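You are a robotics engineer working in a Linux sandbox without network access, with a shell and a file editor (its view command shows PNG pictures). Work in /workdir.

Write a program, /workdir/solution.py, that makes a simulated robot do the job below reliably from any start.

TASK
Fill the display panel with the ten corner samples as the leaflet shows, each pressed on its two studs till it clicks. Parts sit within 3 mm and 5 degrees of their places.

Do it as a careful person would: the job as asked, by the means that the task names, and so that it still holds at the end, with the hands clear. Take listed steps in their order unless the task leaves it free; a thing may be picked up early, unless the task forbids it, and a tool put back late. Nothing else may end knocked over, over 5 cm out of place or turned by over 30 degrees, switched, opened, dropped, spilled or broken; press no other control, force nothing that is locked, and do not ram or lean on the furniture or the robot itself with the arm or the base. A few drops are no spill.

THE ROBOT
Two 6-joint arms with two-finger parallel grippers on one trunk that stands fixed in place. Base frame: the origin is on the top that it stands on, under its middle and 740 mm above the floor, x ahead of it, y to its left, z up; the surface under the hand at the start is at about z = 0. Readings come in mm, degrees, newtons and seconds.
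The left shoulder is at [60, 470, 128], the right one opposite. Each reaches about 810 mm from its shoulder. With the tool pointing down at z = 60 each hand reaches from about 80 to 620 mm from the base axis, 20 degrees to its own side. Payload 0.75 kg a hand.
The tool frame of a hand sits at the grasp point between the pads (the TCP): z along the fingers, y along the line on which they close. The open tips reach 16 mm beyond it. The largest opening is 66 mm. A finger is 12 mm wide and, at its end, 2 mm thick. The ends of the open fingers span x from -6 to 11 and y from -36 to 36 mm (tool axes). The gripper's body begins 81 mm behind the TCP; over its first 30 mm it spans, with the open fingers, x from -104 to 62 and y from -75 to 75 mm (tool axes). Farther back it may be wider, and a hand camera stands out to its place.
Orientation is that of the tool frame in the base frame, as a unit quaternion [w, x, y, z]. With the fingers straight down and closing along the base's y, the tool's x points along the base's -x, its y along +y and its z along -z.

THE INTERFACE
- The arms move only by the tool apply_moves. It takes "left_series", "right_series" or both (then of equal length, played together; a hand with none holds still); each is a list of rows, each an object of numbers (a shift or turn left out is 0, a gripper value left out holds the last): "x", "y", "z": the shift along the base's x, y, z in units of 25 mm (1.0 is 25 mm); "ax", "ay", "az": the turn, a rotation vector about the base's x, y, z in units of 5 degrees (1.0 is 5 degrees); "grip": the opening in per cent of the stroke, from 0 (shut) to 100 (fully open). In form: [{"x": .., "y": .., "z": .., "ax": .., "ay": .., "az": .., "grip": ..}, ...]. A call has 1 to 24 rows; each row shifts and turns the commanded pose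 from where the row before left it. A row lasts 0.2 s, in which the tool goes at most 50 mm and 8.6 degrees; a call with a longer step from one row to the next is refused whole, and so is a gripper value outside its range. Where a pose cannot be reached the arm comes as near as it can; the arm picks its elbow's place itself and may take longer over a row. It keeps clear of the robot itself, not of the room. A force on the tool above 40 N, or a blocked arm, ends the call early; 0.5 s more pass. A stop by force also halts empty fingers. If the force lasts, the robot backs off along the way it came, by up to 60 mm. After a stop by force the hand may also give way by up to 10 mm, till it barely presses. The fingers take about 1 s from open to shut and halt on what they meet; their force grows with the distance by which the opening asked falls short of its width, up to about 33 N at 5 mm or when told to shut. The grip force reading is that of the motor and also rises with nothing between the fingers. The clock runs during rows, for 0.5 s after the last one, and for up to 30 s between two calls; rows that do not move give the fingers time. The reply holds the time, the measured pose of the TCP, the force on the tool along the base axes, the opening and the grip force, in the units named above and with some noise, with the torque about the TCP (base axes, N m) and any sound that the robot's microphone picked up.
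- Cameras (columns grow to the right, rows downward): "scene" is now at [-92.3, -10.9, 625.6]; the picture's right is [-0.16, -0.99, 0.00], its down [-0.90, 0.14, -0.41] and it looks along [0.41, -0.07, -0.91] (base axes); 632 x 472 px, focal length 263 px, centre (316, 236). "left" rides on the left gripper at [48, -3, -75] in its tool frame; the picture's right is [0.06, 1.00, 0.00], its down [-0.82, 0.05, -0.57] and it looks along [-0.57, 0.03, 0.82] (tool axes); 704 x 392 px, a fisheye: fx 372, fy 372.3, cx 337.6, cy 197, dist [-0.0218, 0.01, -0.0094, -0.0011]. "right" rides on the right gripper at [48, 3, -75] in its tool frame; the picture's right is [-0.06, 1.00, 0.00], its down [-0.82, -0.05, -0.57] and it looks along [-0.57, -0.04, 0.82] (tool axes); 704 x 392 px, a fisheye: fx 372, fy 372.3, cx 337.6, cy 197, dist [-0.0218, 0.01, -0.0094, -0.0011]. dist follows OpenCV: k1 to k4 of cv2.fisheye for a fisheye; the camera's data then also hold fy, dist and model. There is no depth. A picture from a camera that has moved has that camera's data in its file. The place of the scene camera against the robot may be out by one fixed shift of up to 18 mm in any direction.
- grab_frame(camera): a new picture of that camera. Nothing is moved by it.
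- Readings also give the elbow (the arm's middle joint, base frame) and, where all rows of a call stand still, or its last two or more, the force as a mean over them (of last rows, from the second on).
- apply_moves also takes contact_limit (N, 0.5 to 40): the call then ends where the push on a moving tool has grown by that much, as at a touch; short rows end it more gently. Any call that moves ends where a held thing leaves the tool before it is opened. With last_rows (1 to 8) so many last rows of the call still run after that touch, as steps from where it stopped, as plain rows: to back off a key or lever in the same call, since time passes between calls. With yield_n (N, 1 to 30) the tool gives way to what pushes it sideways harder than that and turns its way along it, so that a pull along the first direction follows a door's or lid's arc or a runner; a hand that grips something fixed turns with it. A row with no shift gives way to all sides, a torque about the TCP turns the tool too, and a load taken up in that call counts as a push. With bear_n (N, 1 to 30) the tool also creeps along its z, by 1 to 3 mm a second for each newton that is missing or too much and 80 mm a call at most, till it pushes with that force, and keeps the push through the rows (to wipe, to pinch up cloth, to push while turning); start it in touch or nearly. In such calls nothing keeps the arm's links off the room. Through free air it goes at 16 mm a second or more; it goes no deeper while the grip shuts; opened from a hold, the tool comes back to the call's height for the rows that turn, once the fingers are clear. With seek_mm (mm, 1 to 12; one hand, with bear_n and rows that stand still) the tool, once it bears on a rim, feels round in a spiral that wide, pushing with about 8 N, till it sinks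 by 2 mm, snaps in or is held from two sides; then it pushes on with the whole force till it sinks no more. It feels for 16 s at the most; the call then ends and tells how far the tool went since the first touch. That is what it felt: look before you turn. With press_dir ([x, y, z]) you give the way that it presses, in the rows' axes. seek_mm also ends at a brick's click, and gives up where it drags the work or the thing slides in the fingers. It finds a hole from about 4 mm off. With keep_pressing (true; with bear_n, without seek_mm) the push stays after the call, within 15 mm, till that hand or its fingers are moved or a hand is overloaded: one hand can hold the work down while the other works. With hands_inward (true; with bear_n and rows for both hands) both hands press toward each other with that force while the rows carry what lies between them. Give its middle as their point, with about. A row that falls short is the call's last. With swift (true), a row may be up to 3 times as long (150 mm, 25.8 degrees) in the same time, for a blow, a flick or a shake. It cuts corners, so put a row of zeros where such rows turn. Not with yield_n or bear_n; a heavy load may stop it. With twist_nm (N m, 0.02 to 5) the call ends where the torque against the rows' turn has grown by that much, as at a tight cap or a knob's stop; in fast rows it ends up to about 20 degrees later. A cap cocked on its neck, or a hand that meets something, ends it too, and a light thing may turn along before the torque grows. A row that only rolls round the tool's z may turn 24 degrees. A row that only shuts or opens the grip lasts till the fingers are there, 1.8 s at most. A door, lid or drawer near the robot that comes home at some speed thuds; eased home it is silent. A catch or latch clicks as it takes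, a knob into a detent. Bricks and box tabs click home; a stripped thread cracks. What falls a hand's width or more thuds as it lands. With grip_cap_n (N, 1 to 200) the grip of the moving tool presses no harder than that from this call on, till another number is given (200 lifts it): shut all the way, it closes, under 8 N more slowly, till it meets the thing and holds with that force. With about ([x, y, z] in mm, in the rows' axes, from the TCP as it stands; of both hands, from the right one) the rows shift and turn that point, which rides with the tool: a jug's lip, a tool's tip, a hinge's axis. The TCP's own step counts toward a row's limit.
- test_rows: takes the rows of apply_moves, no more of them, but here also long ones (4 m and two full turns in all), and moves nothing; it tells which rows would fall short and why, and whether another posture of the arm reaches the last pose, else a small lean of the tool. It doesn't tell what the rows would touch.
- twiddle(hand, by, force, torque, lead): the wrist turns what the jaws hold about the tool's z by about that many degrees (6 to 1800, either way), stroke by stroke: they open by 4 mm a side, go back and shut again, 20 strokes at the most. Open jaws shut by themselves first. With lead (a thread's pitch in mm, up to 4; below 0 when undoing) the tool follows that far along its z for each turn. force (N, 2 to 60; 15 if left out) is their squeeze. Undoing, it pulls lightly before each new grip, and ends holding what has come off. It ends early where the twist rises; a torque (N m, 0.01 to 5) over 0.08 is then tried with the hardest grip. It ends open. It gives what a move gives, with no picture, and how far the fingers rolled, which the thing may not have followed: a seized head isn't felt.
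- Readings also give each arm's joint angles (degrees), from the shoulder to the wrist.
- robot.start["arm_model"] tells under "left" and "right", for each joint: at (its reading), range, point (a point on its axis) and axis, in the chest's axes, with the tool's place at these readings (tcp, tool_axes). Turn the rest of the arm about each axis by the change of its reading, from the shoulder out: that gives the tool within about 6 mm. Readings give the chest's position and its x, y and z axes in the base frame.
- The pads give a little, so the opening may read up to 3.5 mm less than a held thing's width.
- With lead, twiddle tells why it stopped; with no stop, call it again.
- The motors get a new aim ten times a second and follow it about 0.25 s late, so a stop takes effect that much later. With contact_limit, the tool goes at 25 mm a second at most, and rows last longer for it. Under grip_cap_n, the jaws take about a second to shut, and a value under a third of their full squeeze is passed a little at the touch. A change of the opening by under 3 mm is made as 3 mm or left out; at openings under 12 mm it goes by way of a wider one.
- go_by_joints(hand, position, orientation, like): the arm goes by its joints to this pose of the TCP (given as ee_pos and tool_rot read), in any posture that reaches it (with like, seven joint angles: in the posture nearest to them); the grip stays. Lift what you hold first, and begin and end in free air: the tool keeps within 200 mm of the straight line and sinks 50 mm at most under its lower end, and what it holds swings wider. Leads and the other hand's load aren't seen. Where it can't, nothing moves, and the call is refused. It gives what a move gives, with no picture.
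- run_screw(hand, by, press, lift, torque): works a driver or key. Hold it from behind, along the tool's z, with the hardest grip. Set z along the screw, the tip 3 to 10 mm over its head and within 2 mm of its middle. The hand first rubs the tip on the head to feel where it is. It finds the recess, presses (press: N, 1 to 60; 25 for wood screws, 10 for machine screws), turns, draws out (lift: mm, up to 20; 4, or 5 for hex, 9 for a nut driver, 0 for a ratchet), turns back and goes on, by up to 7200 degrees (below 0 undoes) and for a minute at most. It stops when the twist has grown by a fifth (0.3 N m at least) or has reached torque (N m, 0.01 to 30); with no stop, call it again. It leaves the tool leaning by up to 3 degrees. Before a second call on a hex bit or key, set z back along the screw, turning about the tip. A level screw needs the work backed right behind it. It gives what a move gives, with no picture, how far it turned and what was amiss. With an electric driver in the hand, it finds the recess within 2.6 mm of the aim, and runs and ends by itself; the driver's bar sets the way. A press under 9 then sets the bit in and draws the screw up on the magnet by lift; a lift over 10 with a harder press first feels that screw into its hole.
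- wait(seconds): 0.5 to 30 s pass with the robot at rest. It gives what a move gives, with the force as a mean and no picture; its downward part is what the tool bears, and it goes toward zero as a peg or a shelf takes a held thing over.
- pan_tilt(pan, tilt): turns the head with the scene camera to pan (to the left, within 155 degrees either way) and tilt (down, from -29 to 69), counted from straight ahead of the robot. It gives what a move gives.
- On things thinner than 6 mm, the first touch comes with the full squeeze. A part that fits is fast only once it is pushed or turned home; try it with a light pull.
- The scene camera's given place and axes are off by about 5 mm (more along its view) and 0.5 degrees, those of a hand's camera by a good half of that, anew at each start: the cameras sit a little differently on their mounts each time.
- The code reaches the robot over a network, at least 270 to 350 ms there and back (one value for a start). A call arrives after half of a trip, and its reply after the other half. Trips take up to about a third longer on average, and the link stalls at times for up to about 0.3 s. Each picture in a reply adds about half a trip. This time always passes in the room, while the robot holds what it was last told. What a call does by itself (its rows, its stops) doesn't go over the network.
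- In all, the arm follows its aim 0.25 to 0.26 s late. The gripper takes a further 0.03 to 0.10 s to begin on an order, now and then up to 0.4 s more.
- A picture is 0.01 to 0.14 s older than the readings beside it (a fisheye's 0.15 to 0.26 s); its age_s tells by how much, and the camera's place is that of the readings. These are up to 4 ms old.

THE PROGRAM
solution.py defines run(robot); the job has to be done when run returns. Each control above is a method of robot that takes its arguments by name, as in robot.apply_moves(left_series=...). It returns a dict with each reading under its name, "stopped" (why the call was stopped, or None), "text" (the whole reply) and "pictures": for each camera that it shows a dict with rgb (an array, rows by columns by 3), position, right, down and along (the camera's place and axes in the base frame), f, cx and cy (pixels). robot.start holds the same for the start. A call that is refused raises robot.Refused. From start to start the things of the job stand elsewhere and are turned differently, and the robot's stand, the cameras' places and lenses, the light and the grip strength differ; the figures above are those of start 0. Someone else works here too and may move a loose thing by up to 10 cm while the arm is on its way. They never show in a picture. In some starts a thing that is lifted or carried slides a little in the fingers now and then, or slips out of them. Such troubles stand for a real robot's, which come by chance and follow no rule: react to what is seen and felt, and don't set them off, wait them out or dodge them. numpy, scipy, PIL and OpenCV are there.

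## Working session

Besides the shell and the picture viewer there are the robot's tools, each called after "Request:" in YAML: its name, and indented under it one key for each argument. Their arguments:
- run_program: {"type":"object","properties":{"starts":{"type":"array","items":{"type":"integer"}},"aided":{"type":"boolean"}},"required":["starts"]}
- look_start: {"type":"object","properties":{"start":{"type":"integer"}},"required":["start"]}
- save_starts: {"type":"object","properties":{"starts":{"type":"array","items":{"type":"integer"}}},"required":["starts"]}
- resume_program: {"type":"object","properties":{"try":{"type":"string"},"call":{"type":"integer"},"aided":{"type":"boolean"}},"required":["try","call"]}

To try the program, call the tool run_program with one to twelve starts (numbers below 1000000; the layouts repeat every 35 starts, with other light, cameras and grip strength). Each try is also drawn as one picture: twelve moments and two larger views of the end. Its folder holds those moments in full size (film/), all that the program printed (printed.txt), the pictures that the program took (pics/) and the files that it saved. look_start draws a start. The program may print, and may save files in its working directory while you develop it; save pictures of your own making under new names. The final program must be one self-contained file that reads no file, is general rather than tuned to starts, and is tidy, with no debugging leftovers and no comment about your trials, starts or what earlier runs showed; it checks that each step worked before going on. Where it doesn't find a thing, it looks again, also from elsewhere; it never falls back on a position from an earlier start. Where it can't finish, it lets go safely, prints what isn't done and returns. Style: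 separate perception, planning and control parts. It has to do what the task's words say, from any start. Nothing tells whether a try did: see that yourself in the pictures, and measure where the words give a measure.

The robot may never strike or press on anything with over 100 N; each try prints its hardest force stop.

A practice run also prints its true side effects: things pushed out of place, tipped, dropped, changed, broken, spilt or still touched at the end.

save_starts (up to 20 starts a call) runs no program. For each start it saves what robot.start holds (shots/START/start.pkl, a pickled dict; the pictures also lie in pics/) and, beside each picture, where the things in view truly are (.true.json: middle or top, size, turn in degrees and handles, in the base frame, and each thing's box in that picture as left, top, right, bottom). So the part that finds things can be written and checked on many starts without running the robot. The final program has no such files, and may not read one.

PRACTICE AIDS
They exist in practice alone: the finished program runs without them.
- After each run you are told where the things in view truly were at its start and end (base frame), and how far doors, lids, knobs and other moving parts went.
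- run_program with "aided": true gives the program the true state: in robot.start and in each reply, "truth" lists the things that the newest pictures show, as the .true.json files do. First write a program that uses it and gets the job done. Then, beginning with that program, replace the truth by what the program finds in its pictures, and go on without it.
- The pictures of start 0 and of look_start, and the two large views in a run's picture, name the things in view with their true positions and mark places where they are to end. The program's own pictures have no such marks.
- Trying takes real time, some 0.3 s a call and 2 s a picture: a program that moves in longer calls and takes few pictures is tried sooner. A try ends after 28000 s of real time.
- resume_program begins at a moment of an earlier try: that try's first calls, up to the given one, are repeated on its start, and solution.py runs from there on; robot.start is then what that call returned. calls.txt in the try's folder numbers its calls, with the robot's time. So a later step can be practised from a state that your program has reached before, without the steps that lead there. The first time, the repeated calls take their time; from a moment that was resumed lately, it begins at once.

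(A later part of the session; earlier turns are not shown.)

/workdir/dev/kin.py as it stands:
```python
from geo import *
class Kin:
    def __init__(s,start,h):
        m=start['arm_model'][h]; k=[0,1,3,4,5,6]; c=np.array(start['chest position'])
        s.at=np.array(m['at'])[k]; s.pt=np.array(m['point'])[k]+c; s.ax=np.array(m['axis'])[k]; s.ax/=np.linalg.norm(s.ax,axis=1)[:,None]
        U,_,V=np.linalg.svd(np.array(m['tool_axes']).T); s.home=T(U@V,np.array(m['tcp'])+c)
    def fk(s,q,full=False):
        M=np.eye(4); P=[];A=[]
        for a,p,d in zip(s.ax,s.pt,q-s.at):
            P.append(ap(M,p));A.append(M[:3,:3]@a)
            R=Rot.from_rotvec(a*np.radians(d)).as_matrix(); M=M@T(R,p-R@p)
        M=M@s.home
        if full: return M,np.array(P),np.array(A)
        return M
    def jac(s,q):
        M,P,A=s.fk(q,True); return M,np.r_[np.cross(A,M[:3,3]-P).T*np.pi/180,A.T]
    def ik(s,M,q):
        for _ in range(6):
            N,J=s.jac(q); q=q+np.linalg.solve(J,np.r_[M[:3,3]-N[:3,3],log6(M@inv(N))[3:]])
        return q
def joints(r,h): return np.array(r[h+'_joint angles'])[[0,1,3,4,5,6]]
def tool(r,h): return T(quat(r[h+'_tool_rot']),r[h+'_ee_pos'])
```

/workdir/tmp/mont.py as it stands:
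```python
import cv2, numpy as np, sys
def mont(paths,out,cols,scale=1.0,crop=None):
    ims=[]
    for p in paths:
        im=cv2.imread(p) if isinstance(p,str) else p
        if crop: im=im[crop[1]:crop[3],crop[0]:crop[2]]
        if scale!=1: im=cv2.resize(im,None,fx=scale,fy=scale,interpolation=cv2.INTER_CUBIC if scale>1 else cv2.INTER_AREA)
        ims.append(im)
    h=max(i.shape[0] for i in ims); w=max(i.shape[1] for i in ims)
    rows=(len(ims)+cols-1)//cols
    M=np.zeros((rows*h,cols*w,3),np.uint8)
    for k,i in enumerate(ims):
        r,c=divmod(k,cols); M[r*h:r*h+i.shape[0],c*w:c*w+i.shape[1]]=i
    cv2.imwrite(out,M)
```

View /workdir/tmp/m0.png

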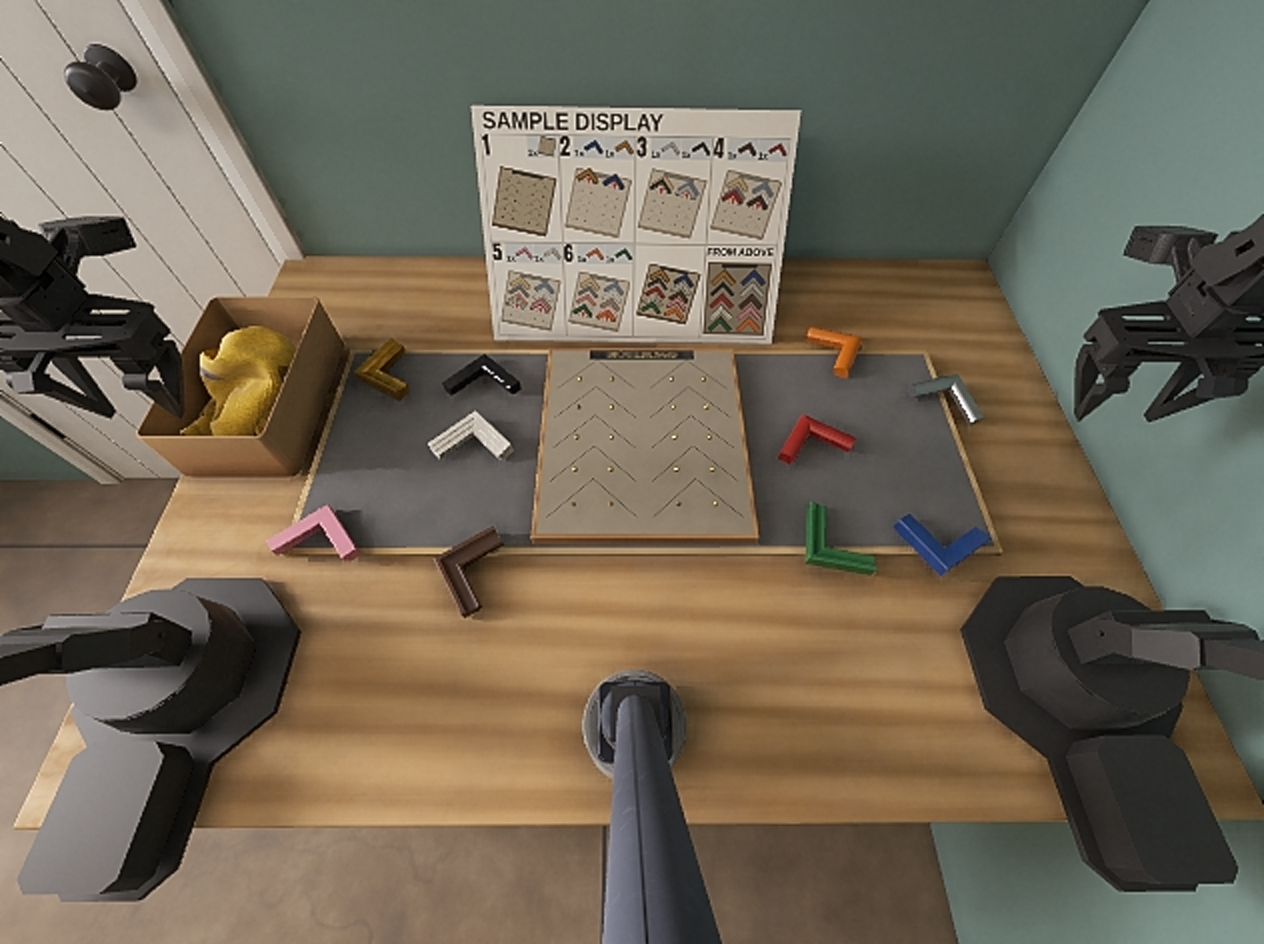

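View /workdir/tmp/m1.png

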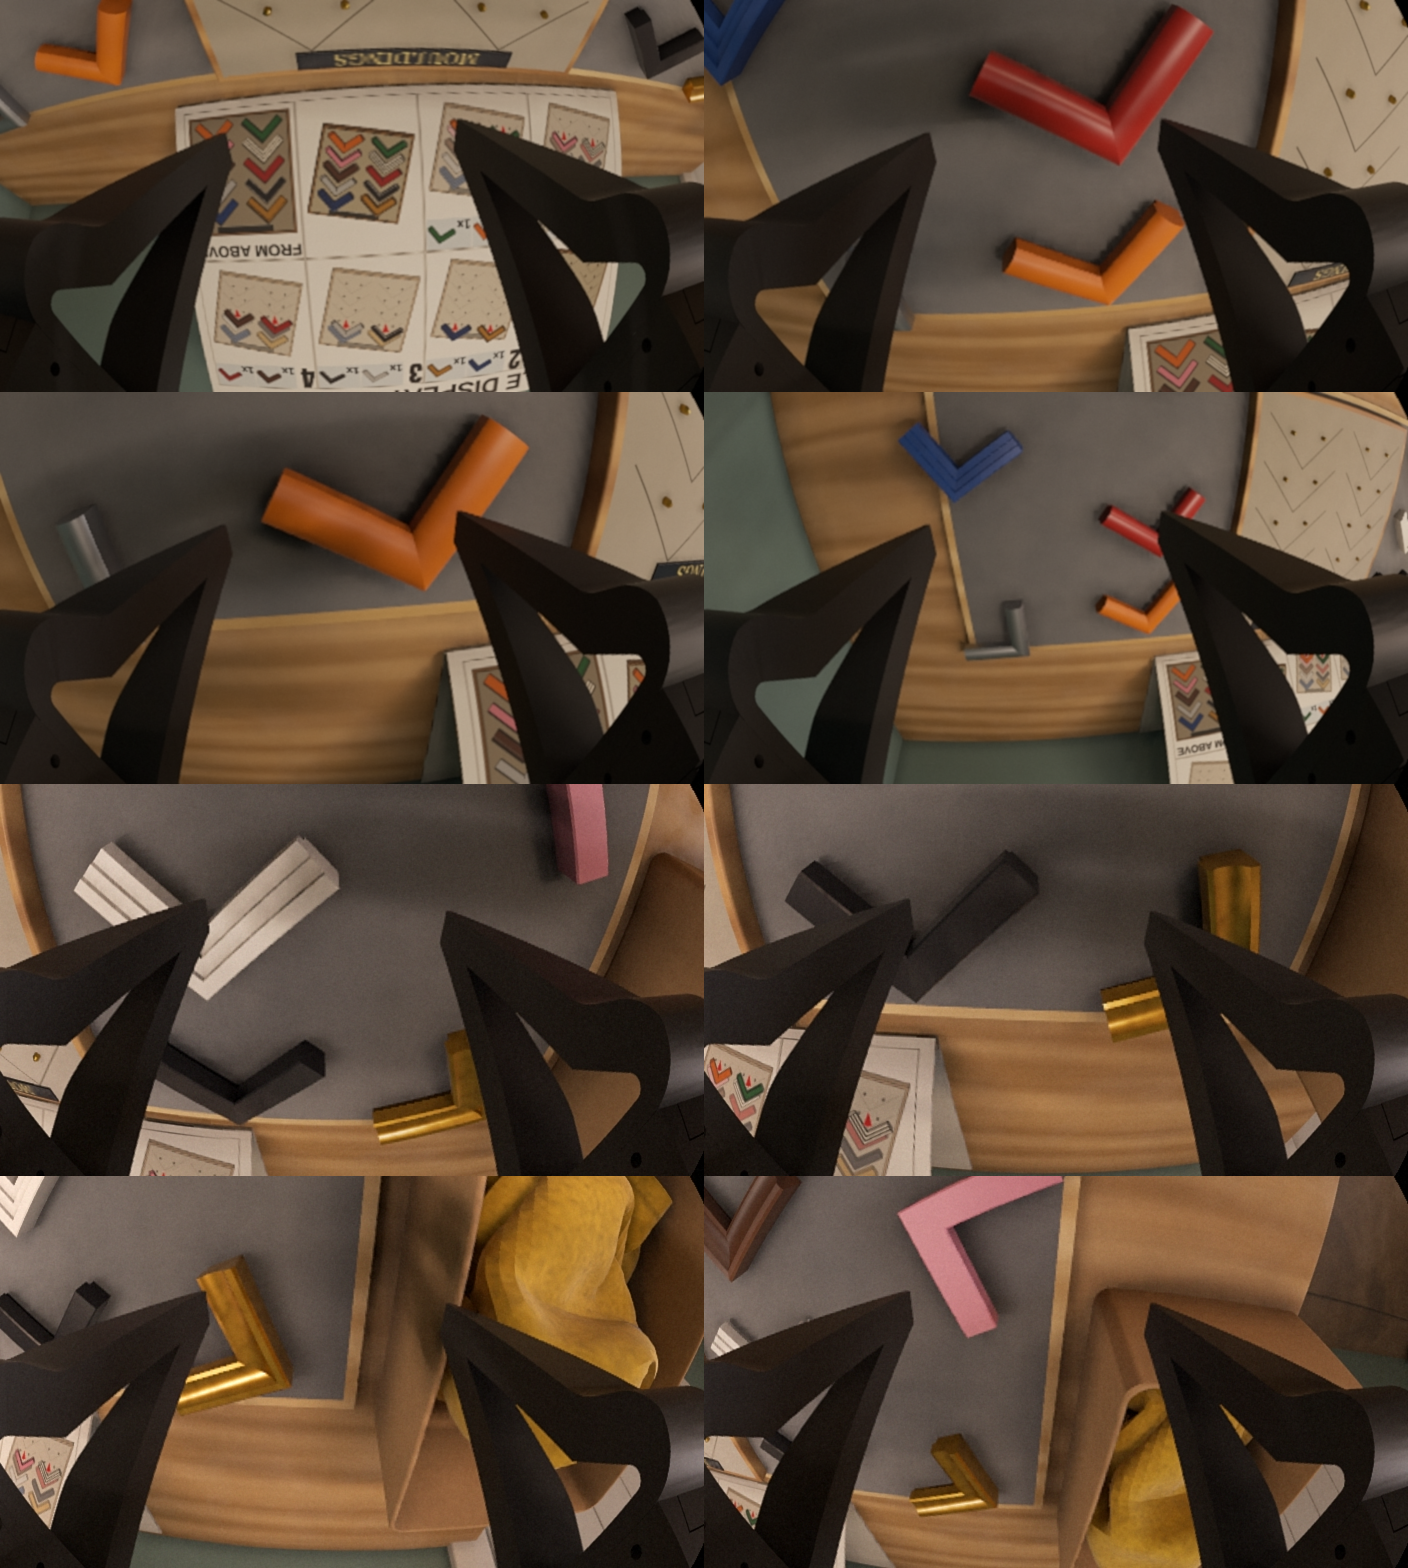

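```bash
cd /workdir; for r in 006 007 008 009 010 011 012 013; do echo $r: $(ls runs/${r}_start0/pics | grep png | tr '\n' ' '); done; cat runs/013_start0/solution.py; cat runs/013_start0/printed.txt | cut -c1-220 | head -60
```

```text
006: 000_left.png 000_right.png 000_scene.png 003_right.png 006_right.png 010_right.png 014_right.png 016_right.png 019_right.png 021_right.png 025_right.png 027_left.png 030_left.png 031_scene.png 033_left.png 038_right.png
007: 000_left.png 000_right.png 000_scene.png 003_right.png 013_right.png 018_right.png 024_right.png 030_right.png 035_right.png 039_right.png 044_right.png 049_right.png 056_right.png
008: 000_left.png 000_right.png 000_scene.png 003_right.png 011_right.png 016_right.png 019_right.png 029_right.png 034_right.png 039_right.png 044_right.png 049_right.png 053_right.png
009: 030_right.png 033_right.png 036_right.png
010:
011: 038_right.png 043_right.png 087_right.png
012: 000_left.png 000_right.png 000_scene.png 003_right.png 010_right.png 016_right.png 019_right.png 027_right.png 048_right.png 051_right.png
013: 052_right.png 056_right.png 061_right.png 073_right.png 075_right.png
import sys; sys.path.insert(0,'/workdir/dev')
from xlib import *
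def run(robot):
    x=Y(robot); h='right'
    x.calib(h)
    Q=T(Rz(135),ap(PAN,[131-200-1.5,-64,0]))
    g=ap(Q,[25,25,18+16+2]); R=down(0)
    x.tgo(h,g+[0,0,25],R,64,settle=1); x.calib(h)
    x.tgo(h,g+[0,0,6],R,64,settle=2); x.pic(h)
    for k in range(12):
        x.go(h,x.cmd[h][0]-[0,0,6 if k<1 else 3],tail=2); t=x.truth('orange'); print('      ',t['centre'],t['yaw'],t['tilt'],t['foot_top_z'])
        if 'click' in x.last['text']: print(x.last['text'][-300:]); break
        if x.last['stopped']: break
    x.pic(h)
    x.tgo(h,g+[0,0,20],R)
    x.calib(h)
    x.save()
calib 57 5 0.08 true tool [250.17 -63.14  92.29   0.49   0.2  134.81] d [-0.33 -4.44  1.79]
right[249.6 -73.9  84. ] t 65.3  [250.3, -71.4, 91.6] err [0.7 2.5 7.6] [-3.1 -0.2  0.2] F [1.5, 3.4, -0.7] w 42.0 0.0 
right[248.9 -76.5  76.3] t 66.6  [249.1, -75.6, 81.3] err [0.2 0.9 5. ] [-3.9  0.1 -0.3] F [2.7, 4.4, -0.7] w 42.0 0.0 
calib 111 10 0.06 true tool [251.81 -75.92  82.39  -0.49   0.37  -0.43] d [ 2.71 -0.32  1.09]
right[246.5 -78.   65.9] t 68.2  [246.4, -79.0, 78.3] err [-0.1 -1.  12.4] [-2.9 -0.1 -0.1] F [-1.5, -4.5, -0.6] w 42.0 0.1 
right[246.7 -77.   53.5] t 69.5  [246.7, -74.4, 66.3] err [ 0.   2.6 12.8] [-3.2 -0.4 -0. ] F [1.3, 2.0, 0.1] w 42.0 0.1 
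right[246.5 -80.6  53.1] t 70.7  [246.0, -78.6, 59.9] err [-0.5  2.   6.8] [-3.4 -0.3  0.2] F [2.5, 4.2, 0.7] w 42.3 0.3 
right[246.5 -80.6  47.1] t 72.7  [246.4, -78.4, 59.7] err [-0.1  2.2 12.6] [-3.  -0.3  0.2] F [0.6, 2.0, 6.4] w 42.3 0.3 
       [251.0, -77.0, 35.0] -91.0 0 [26.0, 44.0]
right[246.5 -80.6  44.1] t 74.1  [246.5, -78.2, 59.6] err [-0.   2.4 15.5] [-2.8 -0.4  0.1] F [-0.4, 0.4, 9.9] w 42.3 0.8 
       [251.0, -77.0, 35.0] -90.0 0 [26.0, 44.0]
right[246.5 -80.6  41.1] t 75.5  [246.4, -78.4, 59.6] err [-0.1  2.2 18.5] [-2.6 -0.4  0.1] F [-0.3, 0.1, 12.6] w 42.7 1.9 
       [251.0, -77.0, 35.0] -90.0 0 [26.0, 44.0]
right[246.5 -80.6  38.1] t 77.0  [246.6, -78.4, 59.4] err [ 0.1  2.2 21.3] [-2.6 -0.5  0.1] F [-0.4, -2.9, 15.9] w 42.7 1.7 
       [251.0, -77.0, 35.0] -90.0 0 [26.0, 44.0]
right[246.5 -80.6  35.1] t 78.4  [246.6, -78.3, 59.3] err [ 0.1  2.3 24.2] [-2.4 -0.6 -0. ] F [-3.3, -4.5, 18.7] w 42.7 2.3 
       [251.0, -77.0, 35.0] -90.0 1 [25.0, 45.0]
right[246.5 -80.6  32.1] t 79.8  [246.7, -78.2, 58.6] err [ 0.2  2.4 26.5] [-2.2 -0.6 -0.2] F [-2.8, -7.0, 24.9] w 43.4 4.7 {'heard': 'snap'}
       [251.0, -77.0, 34.0] -90.0 0 [25.0, 43.0]
right[246.5 -80.6  29.1] t 81.3  [246.8, -77.9, 58.5] err [ 0.3  2.7 29.4] [-2.1 -0.6 -0.4] F [-4.9, -7.3, 27.0] w 43.8 4.6 
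       [251.0, -77.0, 34.0] -90.0 0 [25.0, 43.0]
right[246.5 -80.6  26.1] t 82.7  [247.0, -77.6, 58.5] err [ 0.5  3.  32.4] [-1.9 -0.8 -0.5] F [-5.3, -10.4, 34.0] w 44.1 6.3 
       [251.0, -77.0, 34.0] -90.0 0 [25.0, 43.0]
right[246.5 -80.6  23.1] t 84.0 stopped in row 3 (right hand): the force on the tool passed its limit at 42 N (the readings are from after the stop); the commanded pose is now the measured one [247.1, -78.1, 59.1] err [0
       [251.0, -77.0, 34.0] -90.0 0 [25.0, 43.0]
right[246.7 -78.2  79.9] t 86.1  [245.9, -79.5, 71.3] err [-0.8 -1.3 -8.6] [-0.5  0.6 -0.2] F [-0.4, -0.1, -2.3] w 45.5 0.1 
calib 100 11 0.06 true tool [248.2  -80.62  72.22  -0.49   0.62  -0.1 ] d [ 2.3  -1.12  0.92]ls: cannot access 'runs/010_start0/pics': No such file or directory
```

```bash
cd /workdir; python -c "
import sys; sys.path.insert(0,'tmp')
from mont import *
mont(['runs/008_start0/pics/011_right.png','runs/008_start0/pics/019_right.png','runs/008_start0/pics/029_right.png','runs/012_start0/pics/027_right.png','runs/013_start0/pics/061_right.png','runs/006_start0/pics/030_left.png'],'tmp/m1.png',2,1.0)
"
```

```text
(no output)
```

View /workdir/tmp/m1.png

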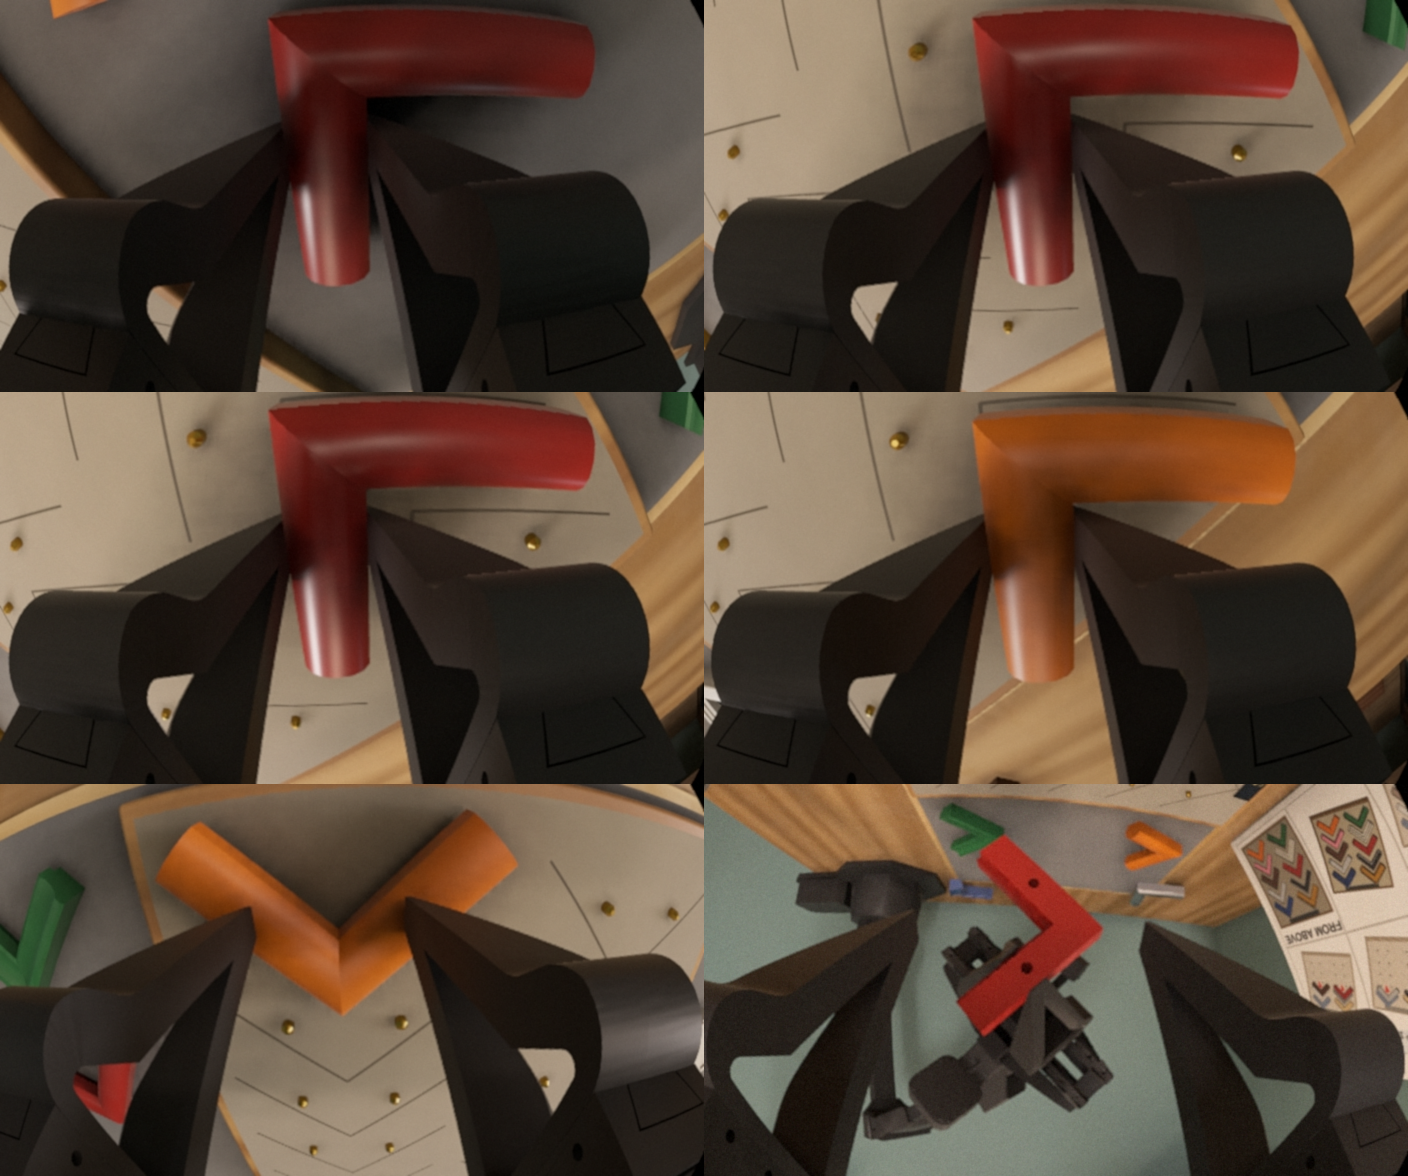

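```bash
cd /workdir; cut -c1-175 runs/014_start4/printed.txt | sed 's/ tau.*q / q /' | head -60; python -c "
import pickle,numpy as np
s=pickle.load(open('shots/0/start.pkl','rb'))
for h in ('left','right'):
    print(h,s['arm_model'][h])
print([k for k in s])
print({k:v for k,v in s['pictures']['left'].items() if k!='rgb'})
"
```

```text
left[260. 470. 200.] t 2.9  [260.7, 472.1, 208.9] err [0.7 2.1 8.9] [-0.6  0.   0.2] F [3.9, -0.1, 1.3] w 66.0 0.1 
right[ 260. -470.  200.] t 5.5  [261.0, -471.1, 205.0] err [ 1.  -1.1  5. ] [ 0.3 -0.2  0. ] F [3.9, 0.5, 0.6] w 66.0 0.1 
right[330. -80. 120.] t 11.8  [328.5, -84.2, 119.8] err [-1.5 -4.2 -0.2] [-0.6  1.9 -0.4] F [-2.8, -4.5, -1.2] w 66.0 0.1 
arrive 11.8 e [ 0.64 -0.24  0.32 -1.19 -1.64  0.41] q [ 54.69  24.96  75.66   1.15  80.94 -80.12] 
wait 13.7 e [ 0.63 -0.35  0.66 -1.22 -1.76  0.4 ] q [ 54.7   25.08  75.31   1.17  81.05 -80.11] 
wait 15.6 e [ 0.63 -0.39  0.75 -1.22 -1.8   0.4 ] q [ 54.71  25.12  75.23   1.17  81.1  -80.11] 
wait 17.4 e [ 0.62 -0.44  0.82 -1.22 -1.83  0.4 ] q [ 54.71  25.17  75.15   1.17  81.13 -80.1 ] 
down40 18.6 e [ 0.61 -0.32  1.54 -1.12 -2.17  0.48] q [ 54.73  27.02  79.1    1.07  74.83 -80.18] 
wait 20.4 e [ 0.61 -0.31  1.32 -1.12 -1.96  0.49] q [ 54.72  27.01  79.32   1.07  74.62 -80.19] 
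wait 22.3 e [ 0.62 -0.41  1.29 -1.21 -1.97  0.57] q [ 54.71  27.1   79.34   1.16  74.64 -80.27] 
wait 24.2 e [ 0.62 -0.4   1.22 -1.21 -1.91  0.57] q [ 54.71  27.09  79.42   1.16  74.57 -80.27] 
down3 25.7 e [ 0.61 -0.27  1.47 -1.24 -2.18  0.67] q [ 54.73  27.15  79.47   1.19  74.36 -80.37] 
down3 27.2 e [ 0.63 -0.27  1.28 -1.24 -1.98  0.7 ] q [ 54.71  27.34  79.95   1.19  73.69 -80.41] 
down3 28.6 e [ 0.62 -0.27  1.31 -1.24 -2.01  0.71] q [ 54.71  27.53  80.22   1.2   73.24 -80.41] 
j1 30.1 e [ 0.52 -0.55  0.95 -0.93 -1.75  1.01] q [ 54.96  27.55  80.22   1.38  73.47 -80.21] 
j1 31.6 e [ 0.6  -0.72  0.48 -0.8  -1.74  1.03] q [ 55.03  27.48  80.34   1.75  73.97 -79.74] 
j1 33.2 e [ 0.57 -0.97  0.28 -0.85 -1.72  0.62] q [ 55.22  27.47  80.19   2.3   74.45 -78.82] 
j1 34.7 e [ 0.6  -1.14  0.15 -0.97 -1.51  0.66] q [ 55.34  27.4   79.97   2.92  74.73 -78.36] 
j1 36.2 e [ 0.52 -1.4   0.24 -0.83 -1.48  0.49] q [ 55.57  27.4   79.54   3.28  75.21 -77.69] 
j1 37.7 e [ 0.6  -1.62  0.6  -0.97 -2.07  0.78] q [ 55.63  27.38  78.82   3.93  76.3  -77.48] 
wait 40.5 e [ 0.56 -1.59  0.74 -0.88 -2.1   0.71] q [ 55.68  27.35  78.69   3.83  76.33 -77.41] 
j-1 42.0 e [ 0.44 -1.24  0.99 -1.28 -1.91  0.65] q [ 55.64  27.24  78.78   3.73  75.63 -77.85] 
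j-1 43.5 e [ 0.41 -1.05  1.16 -1.22 -1.95  0.75] q [ 55.53  27.31  78.96   3.17  75.18 -78.45] 
j-1 45.0 e [ 0.39 -0.74  1.35 -1.13 -2.25  0.74] q [ 55.4   27.24  79.12   2.58  74.98 -78.94] 
j-1 46.5 e [ 0.35 -0.53  1.41 -1.19 -2.24  0.71] q [ 55.29  27.28  79.41   2.14  74.47 -79.42] 
j-1 48.0 e [ 0.37 -0.32  0.95 -1.22 -1.79  0.69] q [ 55.11  27.32  80.22   1.67  73.52 -79.89] 
j-1 49.4 e [ 0.34 -0.41  1.22 -1.26 -2.26  0.53] q [ 55.    27.66  80.3    1.21  73.48 -80.24] 
wait 52.3 e [ 0.35 -0.41  1.12 -1.26 -2.16  0.55] q [ 54.98  27.66  80.4    1.21  73.38 -80.25] 
j1 53.8 e [ 0.5  -0.67  0.75 -0.88 -1.65  0.72] q [ 54.99  27.67  80.42   1.33  73.37 -79.92] 
j1 55.2 e [ 0.63 -0.91  0.38 -1.09 -1.28  1.  ] q [ 55.01  27.66  80.44   2.04  73.51 -79.7 ] 
j1 56.8 e [ 0.71 -1.11  0.03 -0.96 -1.37  1.07] q [ 55.07  27.61  80.44   2.41  74.09 -79.27] 
j1 58.2 e [ 0.5  -1.34 -0.14 -0.69 -1.2   0.86] q [ 55.43  27.6   80.26   2.64  74.43 -78.56] 
j1 59.7 e [ 0.53 -1.59  0.3  -1.02 -1.63  0.66] q [ 55.55  27.6   79.47   3.47  75.36 -77.86] 
j1 61.2 e [ 0.56 -1.82  0.36 -0.71 -1.81  0.69] q [ 55.68  27.57  79.06   3.66  76.04 -77.39] 
wait 64.2 e [ 0.56 -1.69  0.41 -0.75 -1.76  0.6 ] q [ 55.67  27.44  79.02   3.7   75.98 -77.3 ] 
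J-1 65.3 e [ 0.5  -0.16  1.11 -1.22 -2.04  0.48] q [ 54.83  27.41  80.41   1.17  73.26 -80.18] 
wait 66.7 e [ 0.48 -0.24  1.15 -1.08 -2.08  0.52] q [ 54.86  27.49  80.38   1.03  73.31 -80.22] 
wait 68.1 e [ 0.47 -0.24  1.1  -1.08 -2.02  0.51] q [ 54.87  27.5   80.42   1.03  73.25 -80.21] 
J1 69.1 e [ 0.57 -1.72  0.48 -0.79 -1.59  0.98] q [ 55.66  27.48  78.94   3.74  75.82 -77.68] 
wait 70.5 e [ 0.52 -1.72  0.7  -0.79 -1.8   0.92] q [ 55.72  27.47  78.73   3.74  76.03 -77.62] 
wait 71.9 e [ 0.47 -1.72  0.8  -0.67 -1.88  0.83] q [ 55.77  27.47  78.62   3.62  76.11 -77.53] 
J-1 73.0 e [ 0.48 -0.53  1.75 -1.25 -2.19  0.41] q [ 54.86  27.78  79.77   1.2   73.42 -80.11] 
wait 74.4 e [ 0.54 -0.55  1.65 -1.25 -2.07  0.48] q [ 54.79  27.8   79.87   1.2   73.3  -80.18] 
wait 75.7 e [ 0.53 -0.62  1.69 -1.22 -2.15  0.46] q [ 54.8   27.88  79.83   1.17  73.38 -80.16] 
gbj 76.9 e [ 0.08 -2.07 -0.78 -0.06 -0.09  0.17] q [ 55.26  27.67  79.25   0.02  76.02 -79.88] 
2, 27.7, 0.0, 79.2, 0.0, 76.0, -79.9]
right_elbow: [169.8, -311.9, 365.9]
chest position: [0.2, -0.1, 127.9]
chest axes: [[1.0, 0.0, 0.0], [0.0, 1.0, 0.0], [0.0, 0.0, 1.0]]
head pan, tilt: [0.0, 57.9]
wait 78.8 e [ 0.04 -1.97 -0.69  0.02 -0.15  0.11] q [ 55.29  27.57  79.15  -0.07  76.09 -79.82] 
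wait 80.6 e [ 0.04 -2.   -0.5   0.02 -0.31  0.11] q [ 55.29  27.6   78.96  -0.07  76.25 -79.82] 
down20 82.4 e [ 0.04 -0.9   0.54 -0.01 -0.7   0.12] q [ 55.29  27.59  80.1   -0.04  73.37 -79.83] 
up20 84.1 e [ 0.04 -1.98 -0.52 -0.   -0.19  0.12] q [ 55.3   27.59  78.99  -0.05  76.13 -79.82] 
left {'at': [51.66, 14.44, 0.0, 72.12, -0.05, 94.25, 51.38], 'range': [[-175.0, 175.0], [-104.0, 70.0], [0.0, 0.0], [2.0, 178.0], [-175.0, 175.0], [-105.0, 126.0], [-175.0, 175.0]], 'point': [[60.0, 470.0, -48.0], [60.0, 470.0, 0.0], [60.0, 470.0, 0.0], [142.2, 366.1, 275.7], [266.0, 209.5, 287.7], [328.0, 131.2, 293.7], [327.1, 132.4, 189.0]], 'axis': [[0.0, 0.0, -1.0], [0.7843, 0.6204, 0.0], [0.0, 0.0, 0.0], [0.7843, 0.6204, 0.0], [-0.6192, 0.7829, -0.06], [0.7843, 0.6204, 0.0008], [0.0081, -0.0115, 0.9999]], 'slides': [False, False, False, False, False, False, False], 'tcp': [326.4, 133.5, 94.0], 'tool_axes': [[-1.0, 0.004, 0.0074], [0.0041, 0.9999, 0.0115], [-0.0073, 0.0115, -0.9999]]}
right {'at': [51.49, 15.03, 0.0, 64.61, 0.06, 101.23, 51.18], 'range': [[-175.0, 175.0], [-104.0, 70.0], [0.0, 0.0], [2.0, 178.0], [-175.0, 175.0], [-105.0, 126.0], [-175.0, 175.0]], 'point': [[60.0, -470.0, -48.0], [60.0, -470.0, 0.0], [60.0, -470.0, 0.0], [144.3, -364.1, 274.3], [266.8, -210.2, 310.3], [328.0, -133.2, 328.3], [327.0, -134.4, 223.5]], 'axis': [[0.0, 0.0, 1.0], [-0.7825, 0.6227, 0.0], [0.0, 0.0, 0.0], [-0.7825, 0.6227, 0.0], [0.6126, 0.7697, 0.1798], [-0.7826, 0.6226, 0.001], [-0.0103, -0.0113, -0.9999]], 'slides': [False, False, False, False, False, False, False], 'tcp': [326.1, -135.5, 128.5], 'tool_axes': [[-0.9999, -0.0047, 0.0095], [-0.0048, 0.9999, -0.0113], [-0.0095, -0.0113, -0.9999]]}
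['stopped', 'text', 't', 'left_ee_pos', 'left_tool_rot', 'left_contact_force', 'left_torque', 'left_width', 'left_gripper_force', 'left_joint angles', 'left_elbow', 'right_ee_pos', 'right_tool_rot', 'right_contact_force', 'right_torque', 'right_width', 'right_gripper_force', 'right_joint angles', 'right_elbow', 'chest position', 'chest axes', 'head pan, tilt', 'pictures', 'arm_model']
{'position': array([278.9, 129.8, 296.5]), 'right': array([-0.0537,  0.9985,  0.0136]), 'down': array([0.8202, 0.0363, 0.5709]), 'along': array([ 0.5695,  0.0419, -0.8209]), 'f': 372.0, 'cx': 337.6, 'cy': 197.0, 'fy': 372.3, 'dist': array([-0.0218,  0.01  , -0.0094, -0.0011]), 'model': 'fisheye', 'age_s': 0.252}
```

```bash
cd /workdir; python -c "
import json,numpy as np
for s in range(35):
    T={t['name']:t for t in json.load(open(f'shots/{s}/pics/000_scene.true.json'))['things']}
    g=lambda n:(T[n]['centre'],T[n].get('yaw')) if n in T else None
    oth=[n for n in T if 'corner' not in n and n not in('display panel','sample job board','leaflet','shirt tray','yellow shirt')]
    print(s,g('display panel'),g('sample job board')[0],g('leaflet'),g('shirt tray'),T['yellow shirt']['top_z'] if 'yellow shirt' in T else None,oth,sum('corner' in n for n in T))
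"
```

```text
0 ([357.0, -15.0, 20.0], -90.0) [357.0, -15.0, 5.0] ([649.0, -1.0, 133.0], -90.0) ([422.0, 505.0, 45.0], -90.0) 118.0 [] 10
1 ([357.0, -15.0, 20.0], -90.0) [357.0, -15.0, 5.0] ([645.0, 3.0, 133.0], -88.0) None None [] 10
2 ([357.0, -15.0, 20.0], -90.0) [357.0, -15.0, 5.0] ([647.0, -1.0, 133.0], -90.0) ([422.0, 505.0, 45.0], -90.0) 118.0 [] 10
3 ([357.0, -15.0, 20.0], -90.0) [357.0, -15.0, 5.0] ([641.0, -29.0, 133.0], -91.0) None None [] 10
4 ([357.0, -15.0, 20.0], -90.0) [357.0, -15.0, 5.0] ([639.0, -4.0, 133.0], -91.0) None None [] 10
5 ([357.0, -15.0, 20.0], -90.0) [357.0, -15.0, 5.0] ([643.0, -22.0, 133.0], -91.0) None None [] 10
6 ([357.0, -15.0, 20.0], -90.0) [357.0, -15.0, 5.0] ([645.0, 13.0, 133.0], -89.0) None None [] 10
7 ([357.0, -15.0, 20.0], -90.0) [357.0, -15.0, 5.0] ([647.0, -1.0, 133.0], -90.0) None None [] 10
8 ([357.0, -15.0, 20.0], -90.0) [357.0, -15.0, 5.0] ([647.0, -1.0, 133.0], -90.0) ([422.0, 505.0, 45.0], -90.0) 118.0 [] 10
9 ([357.0, -15.0, 20.0], -90.0) [357.0, -15.0, 5.0] ([641.0, 40.0, 133.0], -90.0) None None [] 10
10 ([357.0, -15.0, 20.0], -90.0) [357.0, -15.0, 5.0] ([645.0, -21.0, 133.0], -90.0) None None [] 10
11 ([357.0, -15.0, 20.0], -90.0) [357.0, -15.0, 5.0] ([646.0, 78.0, 133.0], -91.0) None None [] 10
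12 ([357.0, -15.0, 20.0], -90.0) [357.0, -15.0, 5.0] ([642.0, -4.0, 133.0], -90.0) None None [] 10
13 ([357.0, -15.0, 20.0], -90.0) [357.0, -15.0, 5.0] ([638.0, -12.0, 133.0], -90.0) None None [] 10
14 ([357.0, -15.0, 20.0], -90.0) [357.0, -15.0, 5.0] ([647.0, -1.0, 133.0], -90.0) ([422.0, 505.0, 45.0], -90.0) 118.0 [] 10
15 ([357.0, -65.0, 20.0], -90.0) [357.0, -65.0, 5.0] ([647.0, -51.0, 133.0], -90.0) None None [] 10
16 ([357.0, -15.0, 20.0], -90.0) [357.0, -15.0, 5.0] ([647.0, -1.0, 133.0], -90.0) None 118.0 [] 10
17 ([357.0, -15.0, 20.0], -90.0) [357.0, -15.0, 5.0] ([647.0, -23.0, 133.0], -90.0) None None [] 10
18 ([357.0, -15.0, 20.0], -90.0) [357.0, -15.0, 5.0] ([639.0, 6.0, 133.0], -90.0) None None [] 10
19 ([357.0, -15.0, 20.0], -90.0) [357.0, -15.0, 5.0] ([641.0, -13.0, 133.0], -90.0) None None [] 10
20 ([357.0, -15.0, 20.0], -90.0) [357.0, -15.0, 5.0] ([647.0, -12.0, 133.0], -90.0) None None [] 10
21 ([357.0, -15.0, 20.0], -90.0) [357.0, -15.0, 5.0] ([638.0, 20.0, 133.0], -91.0) ([422.0, 505.0, 45.0], -90.0) 118.0 [] 10
22 ([357.0, -15.0, 20.0], -90.0) [357.0, -15.0, 5.0] ([647.0, -1.0, 133.0], -90.0) ([422.0, 505.0, 45.0], -90.0) 118.0 [] 10
23 ([357.0, -15.0, 20.0], -90.0) [357.0, -15.0, 5.0] ([651.0, 38.0, 133.0], -90.0) None None [] 10
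24 ([357.0, -15.0, 20.0], -90.0) [357.0, -15.0, 5.0] ([647.0, -1.0, 133.0], -90.0) ([422.0, 505.0, 45.0], -90.0) 118.0 [] 10
25 ([357.0, -15.0, 20.0], -90.0) [357.0, -15.0, 5.0] ([642.0, 0.0, 133.0], -88.0) None None [] 10
26 ([357.0, -15.0, 20.0], -90.0) [357.0, -15.0, 5.0] ([636.0, -9.0, 133.0], -90.0) None None [] 10
27 ([357.0, -15.0, 20.0], -90.0) [357.0, -15.0, 5.0] ([646.0, 21.0, 133.0], -90.0) None None [] 10
28 ([357.0, -15.0, 20.0], -90.0) [357.0, -15.0, 5.0] ([639.0, -55.0, 133.0], -90.0) None None [] 10
29 ([357.0, -15.0, 20.0], -90.0) [357.0, -15.0, 5.0] ([646.0, -8.0, 133.0], -91.0) None None [] 10
30 ([357.0, -15.0, 20.0], -90.0) [357.0, -15.0, 5.0] ([647.0, -1.0, 133.0], -90.0) None None [] 10
31 ([357.0, -15.0, 20.0], -90.0) [357.0, -15.0, 5.0] ([641.0, -53.0, 133.0], -91.0) None None [] 10
32 ([357.0, -15.0, 20.0], -90.0) [357.0, -15.0, 5.0] ([642.0, -44.0, 133.0], -91.0) None None [] 10
33 ([357.0, -15.0, 20.0], -90.0) [357.0, -15.0, 5.0] ([637.0, -52.0, 133.0], -91.0) None None [] 10
34 ([357.0, -15.0, 20.0], -90.0) [357.0, -15.0, 5.0] ([634.0, 27.0, 133.0], -90.0) None None [] 10
```

```bash
cd /workdir; cat > tmp/leaf.py <<'E'
import sys; sys.path[:0]=['dev','tmp']
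from geo import *
from mont import *
ims=[]
for s in range(20,35):
    st=pickle.load(open(f'shots/{s}/start.pkl','rb')); best=None
    for c in('scene',):
        t=[t for t in json.load(open(f'shots/{s}/pics/000_{c}.true.json'))['things'] if t['name']=='leaflet'][0]
        l,u,r,b=t['box']; im=st['pictures'][c]['rgb'][max(b-75,0):b+2,(l+r)//2-10:r+3]
        ims.append(cv2.resize(im,(330,240),interpolation=cv2.INTER_CUBIC)[...,::-1])
mont(ims,'tmp/m0.png',5)
E
python tmp/leaf.py
```

```text
(no output)
```

View /workdir/tmp/m0.png

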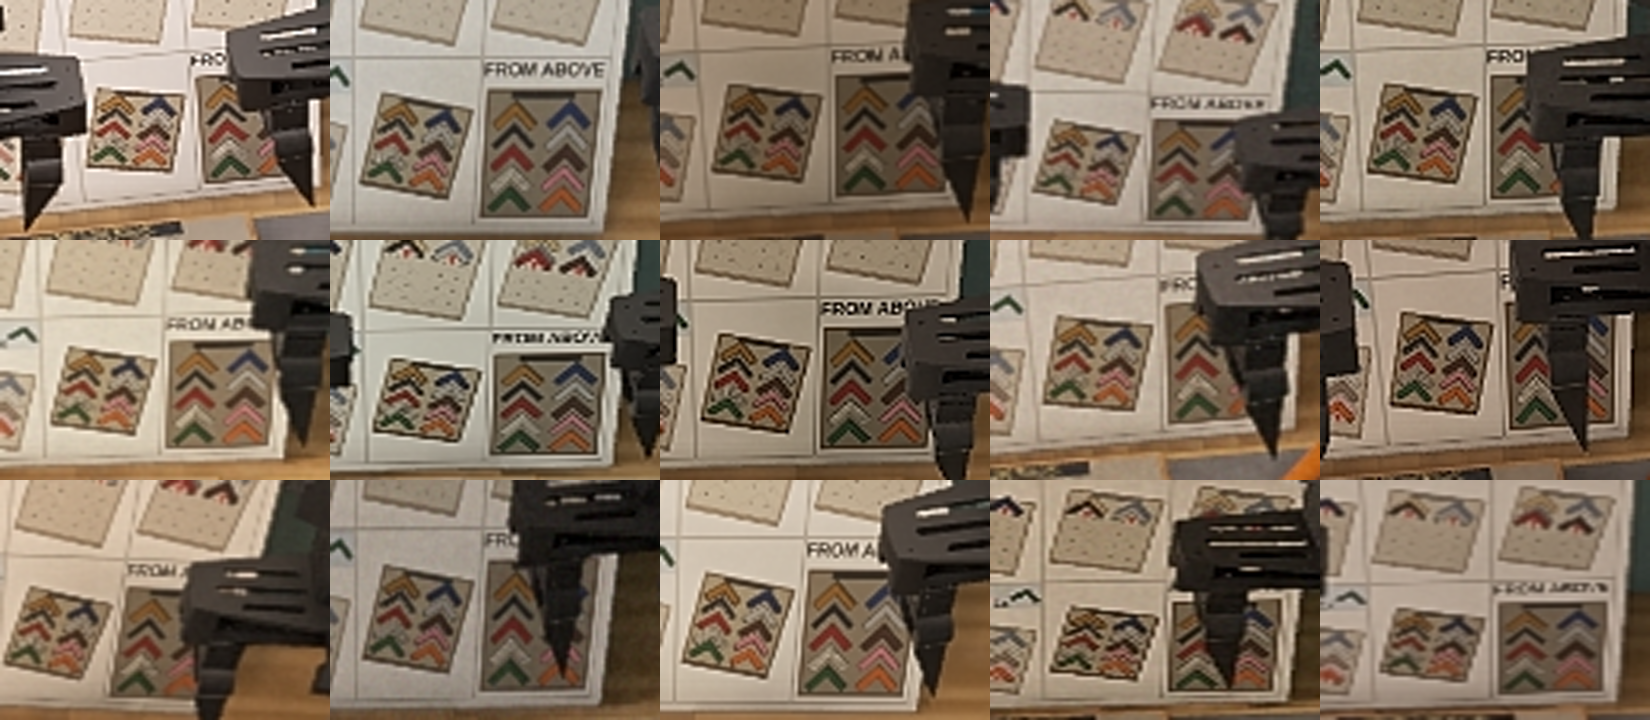

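```bash
cd /workdir; python - <<'E'
import re,numpy as np
np.set_printoptions(precision=2,suppress=True,linewidth=200)
E=[];Tq=[]
for l in open('runs/014_start4/printed.txt'):
    m=re.match(r'(\S+) [\d.]+ e \[(.*?)\] tau \[(.*?)\]',l)
    if m:
        if m[1]=='gbj': break
        E.append(np.array(m[2].split(),float));Tq.append(np.array(m[3].split(),float))
E=np.array(E)[5:];Tq=np.array(Tq)[5:]
for j in range(6):
    print(j,np.polyfit(E[:,j],Tq[:,j],1),np.corrcoef(E[:,j],Tq[:,j])[0,1].round(2),np.ptp(E[:,j]).round(2),np.ptp(Tq[:,j]).round(2))
E
cat runs/011_start0/solution.py | head -40; cut -c1-200 runs/011_start0/printed.txt | head -30
```

```text
0 [-0.22  0.12] -0.15 0.37 0.76
1 [-1.24 -1.04] -0.9 1.66 2.2
2 [-1.08  0.96] -0.79 1.89 2.56
3 [-0.18 -0.21] -0.51 0.61 0.25
4 [0.15 0.26] 0.16 1.06 1.22
5 [-0.05  0.03] -0.4 0.66 0.1
import sys; sys.path.insert(0,'/workdir/dev')
from xlib import *
def run(robot):
    x=Y(robot); h='right'
    import xlib; xlib.PAN[:3,3]=[355.3,-14.5,25]
    x.calib(h)
    Q=T(Rz(135),ap(PAN,[131-150-1.5,-64,0]))
    for uv in ([12,12],[42,9],[9,42]):
        g=ap(Q,[*uv,18+16+2]); R=down(135)
        x.tgo(h,g+[0,0,10],R,0,settle=2)
        if uv[0]==12: x.pic(h)
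        for k in range(9):
            x.go(h,x.cmd[h][0]-[0,0,8 if k<2 else 3],tail=2); t=x.truth('red'); print('      ',t['centre'],t['yaw'],t['tilt'],t['foot_top_z'])
            if 'click' in x.last['text']: print(x.last['text'][-300:]); break
            if x.last['stopped']: break
        x.tgo(h,g+[0,0,20],R)
    x.calib(h)
    x.save()
calib 72 7 0.12 true tool [297.25 -64.01  71.48   0.73   0.55 135.41] d [-0.45 -2.81  1.28]
right[318.2 -75.7  69.2] t 51.5  [320.3, -73.7, 72.7] err [2.1 2.  3.5] [ 0.4 -0.  -0.4] F [3.8, 4.8, -0.9] w 0.0 23.7 
right[316.2 -77.7  65.6] t 52.8  [318.7, -75.7, 70.3] err [2.5 2.  4.7] [ 0.8 -0.3 -0.3] F [1.0, 1.7, -1.3] w 0.0 23.7 
right[315.7 -77.7  64.5] t 54.0  [318.5, -75.6, 70.5] err [2.8 2.1 6. ] [ 1.2 -0.6 -0.2] F [2.2, 3.2, -1.0] w 0.0 23.9 
right[315.7 -77.7  56.5] t 55.9  [318.4, -75.6, 68.0] err [ 2.7  2.1 11.5] [ 1.4 -0.8 -0.4] F [-1.1, -1.8, -0.9] w 0.0 23.4 
       [300.0, -79.0, 34.0] -90.0 0 [25.0, 43.0]
right[315.7 -77.7  48.5] t 57.4  [318.9, -74.6, 65.0] err [ 3.2  3.1 16.5] [ 1.8 -1.  -0.4] F [0.9, 0.9, 1.9] w 0.0 23.0 
       [300.0, -79.0, 34.0] -90.0 0 [25.0, 43.0]
right[315.7 -77.7  45.5] t 58.8  [318.6, -74.5, 61.7] err [ 2.9  3.2 16.2] [ 1.5 -1.  -0.2] F [-0.3, 0.2, 2.0] w 0.0 23.6 
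       [300.0, -79.0, 34.0] -90.0 0 [25.0, 43.0]
right[315.7 -77.7  42.5] t 60.3  [318.7, -74.5, 59.6] err [ 3.   3.2 17.1] [ 1.6 -1.1 -0.3] F [0.0, 0.0, 1.3] w 0.0 23.2 
       [300.0, -79.0, 34.0] -90.0 0 [25.0, 43.0]
right[315.7 -77.7  39.5] t 61.7  [319.0, -73.8, 58.3] err [ 3.3  3.9 18.8] [ 1.9 -1.2 -0.3] F [0.0, 0.2, 6.4] w 0.0 23.7 
       [300.0, -79.0, 34.0] -90.0 0 [25.0, 43.0]
right[315.7 -77.7  36.5] t 63.1  [319.1, -73.8, 58.2] err [ 3.4  3.9 21.7] [ 2.  -1.2 -0.4] F [-0.9, -1.8, 14.5] w 0.0 23.3 
       [300.0, -79.0, 34.0] -90.0 0 [25.0, 43.0]
right[315.7 -77.7  33.5] t 64.6  [319.9, -73.2, 58.3] err [ 4.2  4.5 24.8] [ 2.2 -1.5 -0.4] F [-1.2, -1.7, 15.6] w 0.0 23.9 
       [301.0, -79.0, 35.0] -90.0 3 [23.0, 48.0]
right[315.7 -77.7  30.5] t 66.0  [321.0, -72.1, 59.0] err [ 5.3  5.6 28.5] [ 2.6 -1.7 -0.4] F [-1.3, -2.7, 19.3] w 0.0 24.0 
       [302.0, -78.0, 37.0] -89.0 7 [20.0, 54.0]
right[315.7 -77.7  27.5] t 67.3 stopped in row 3 (right hand): the force on the tool passed its limit at 40 N (the readings are from after the stop); the commanded pose is now the measured one [322.0,
       [300.0, -79.0, 34.0] -91.0 0 [25.0, 43.0]
right[318.4 -75.9  79.2] t 68.6  [323.1, -70.3, 97.5] err [ 4.7  5.6 18.3] [ 1.7 -1.2 -0.1] F [0.1, 1.0, -2.4] w 0.0 0.0 {'stops so far': '1, the hardest at 40 N'}
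right[299.2 -52.4  69.9] t 69.6  [302.9, -46.9, 100.9] err [ 3.7  5.5 31. ] [ 2.6 -1.7 -0.1] F [-2.7, -4.0, -0.4] w 0.0 0.0 {'stops so far': '1, the hardest at 40 N'}
right[295.5 -57.8  38.8] t 70.9  [301.7, -49.5, 74.3] err [ 6.2  8.3 35.5] [ 3.3 -2.4 -0.3] F [0.2, 0.3, 1.0] w 0.0 0.0 {'stops so far': '1, the hardest at 40 N'}
right[293.  -60.7  34.4] t 72.1  [300.0, -51.7, 69.3] err [ 7.   9.  34.9] [ 3.4 -2.5 -0.5] F [-0.6, -0.8, 0.2] w 0.0 0.0 {'stops so far': '1, the hardest at 40 N'}
right[293.  -60.7  26.4] t 73.6  [299.4, -52.8, 61.7] err [ 6.4  7.9 35.3] [ 3.  -2.3 -0.4] F [-0.2, 0.5, 1.4] w 0.0 0.0 {'stops so far': '1, the hardest at 40 N'}
       [300.0, -79.0, 34.0] -91.0 0 [25.0, 43.0]
right[293.  -60.7  18.4] t 75.0  [299.5, -52.7, 58.1] err [ 6.5  8.  39.7] [ 3.3 -2.4 -0.4] F [0.2, -3.0, 12.4] w 0.7 1.8 {'stops so far': '1, the hardest at 40 N'}
       [300.0, -79.0, 34.0] -91.0 0 [25.0, 43.0]
```

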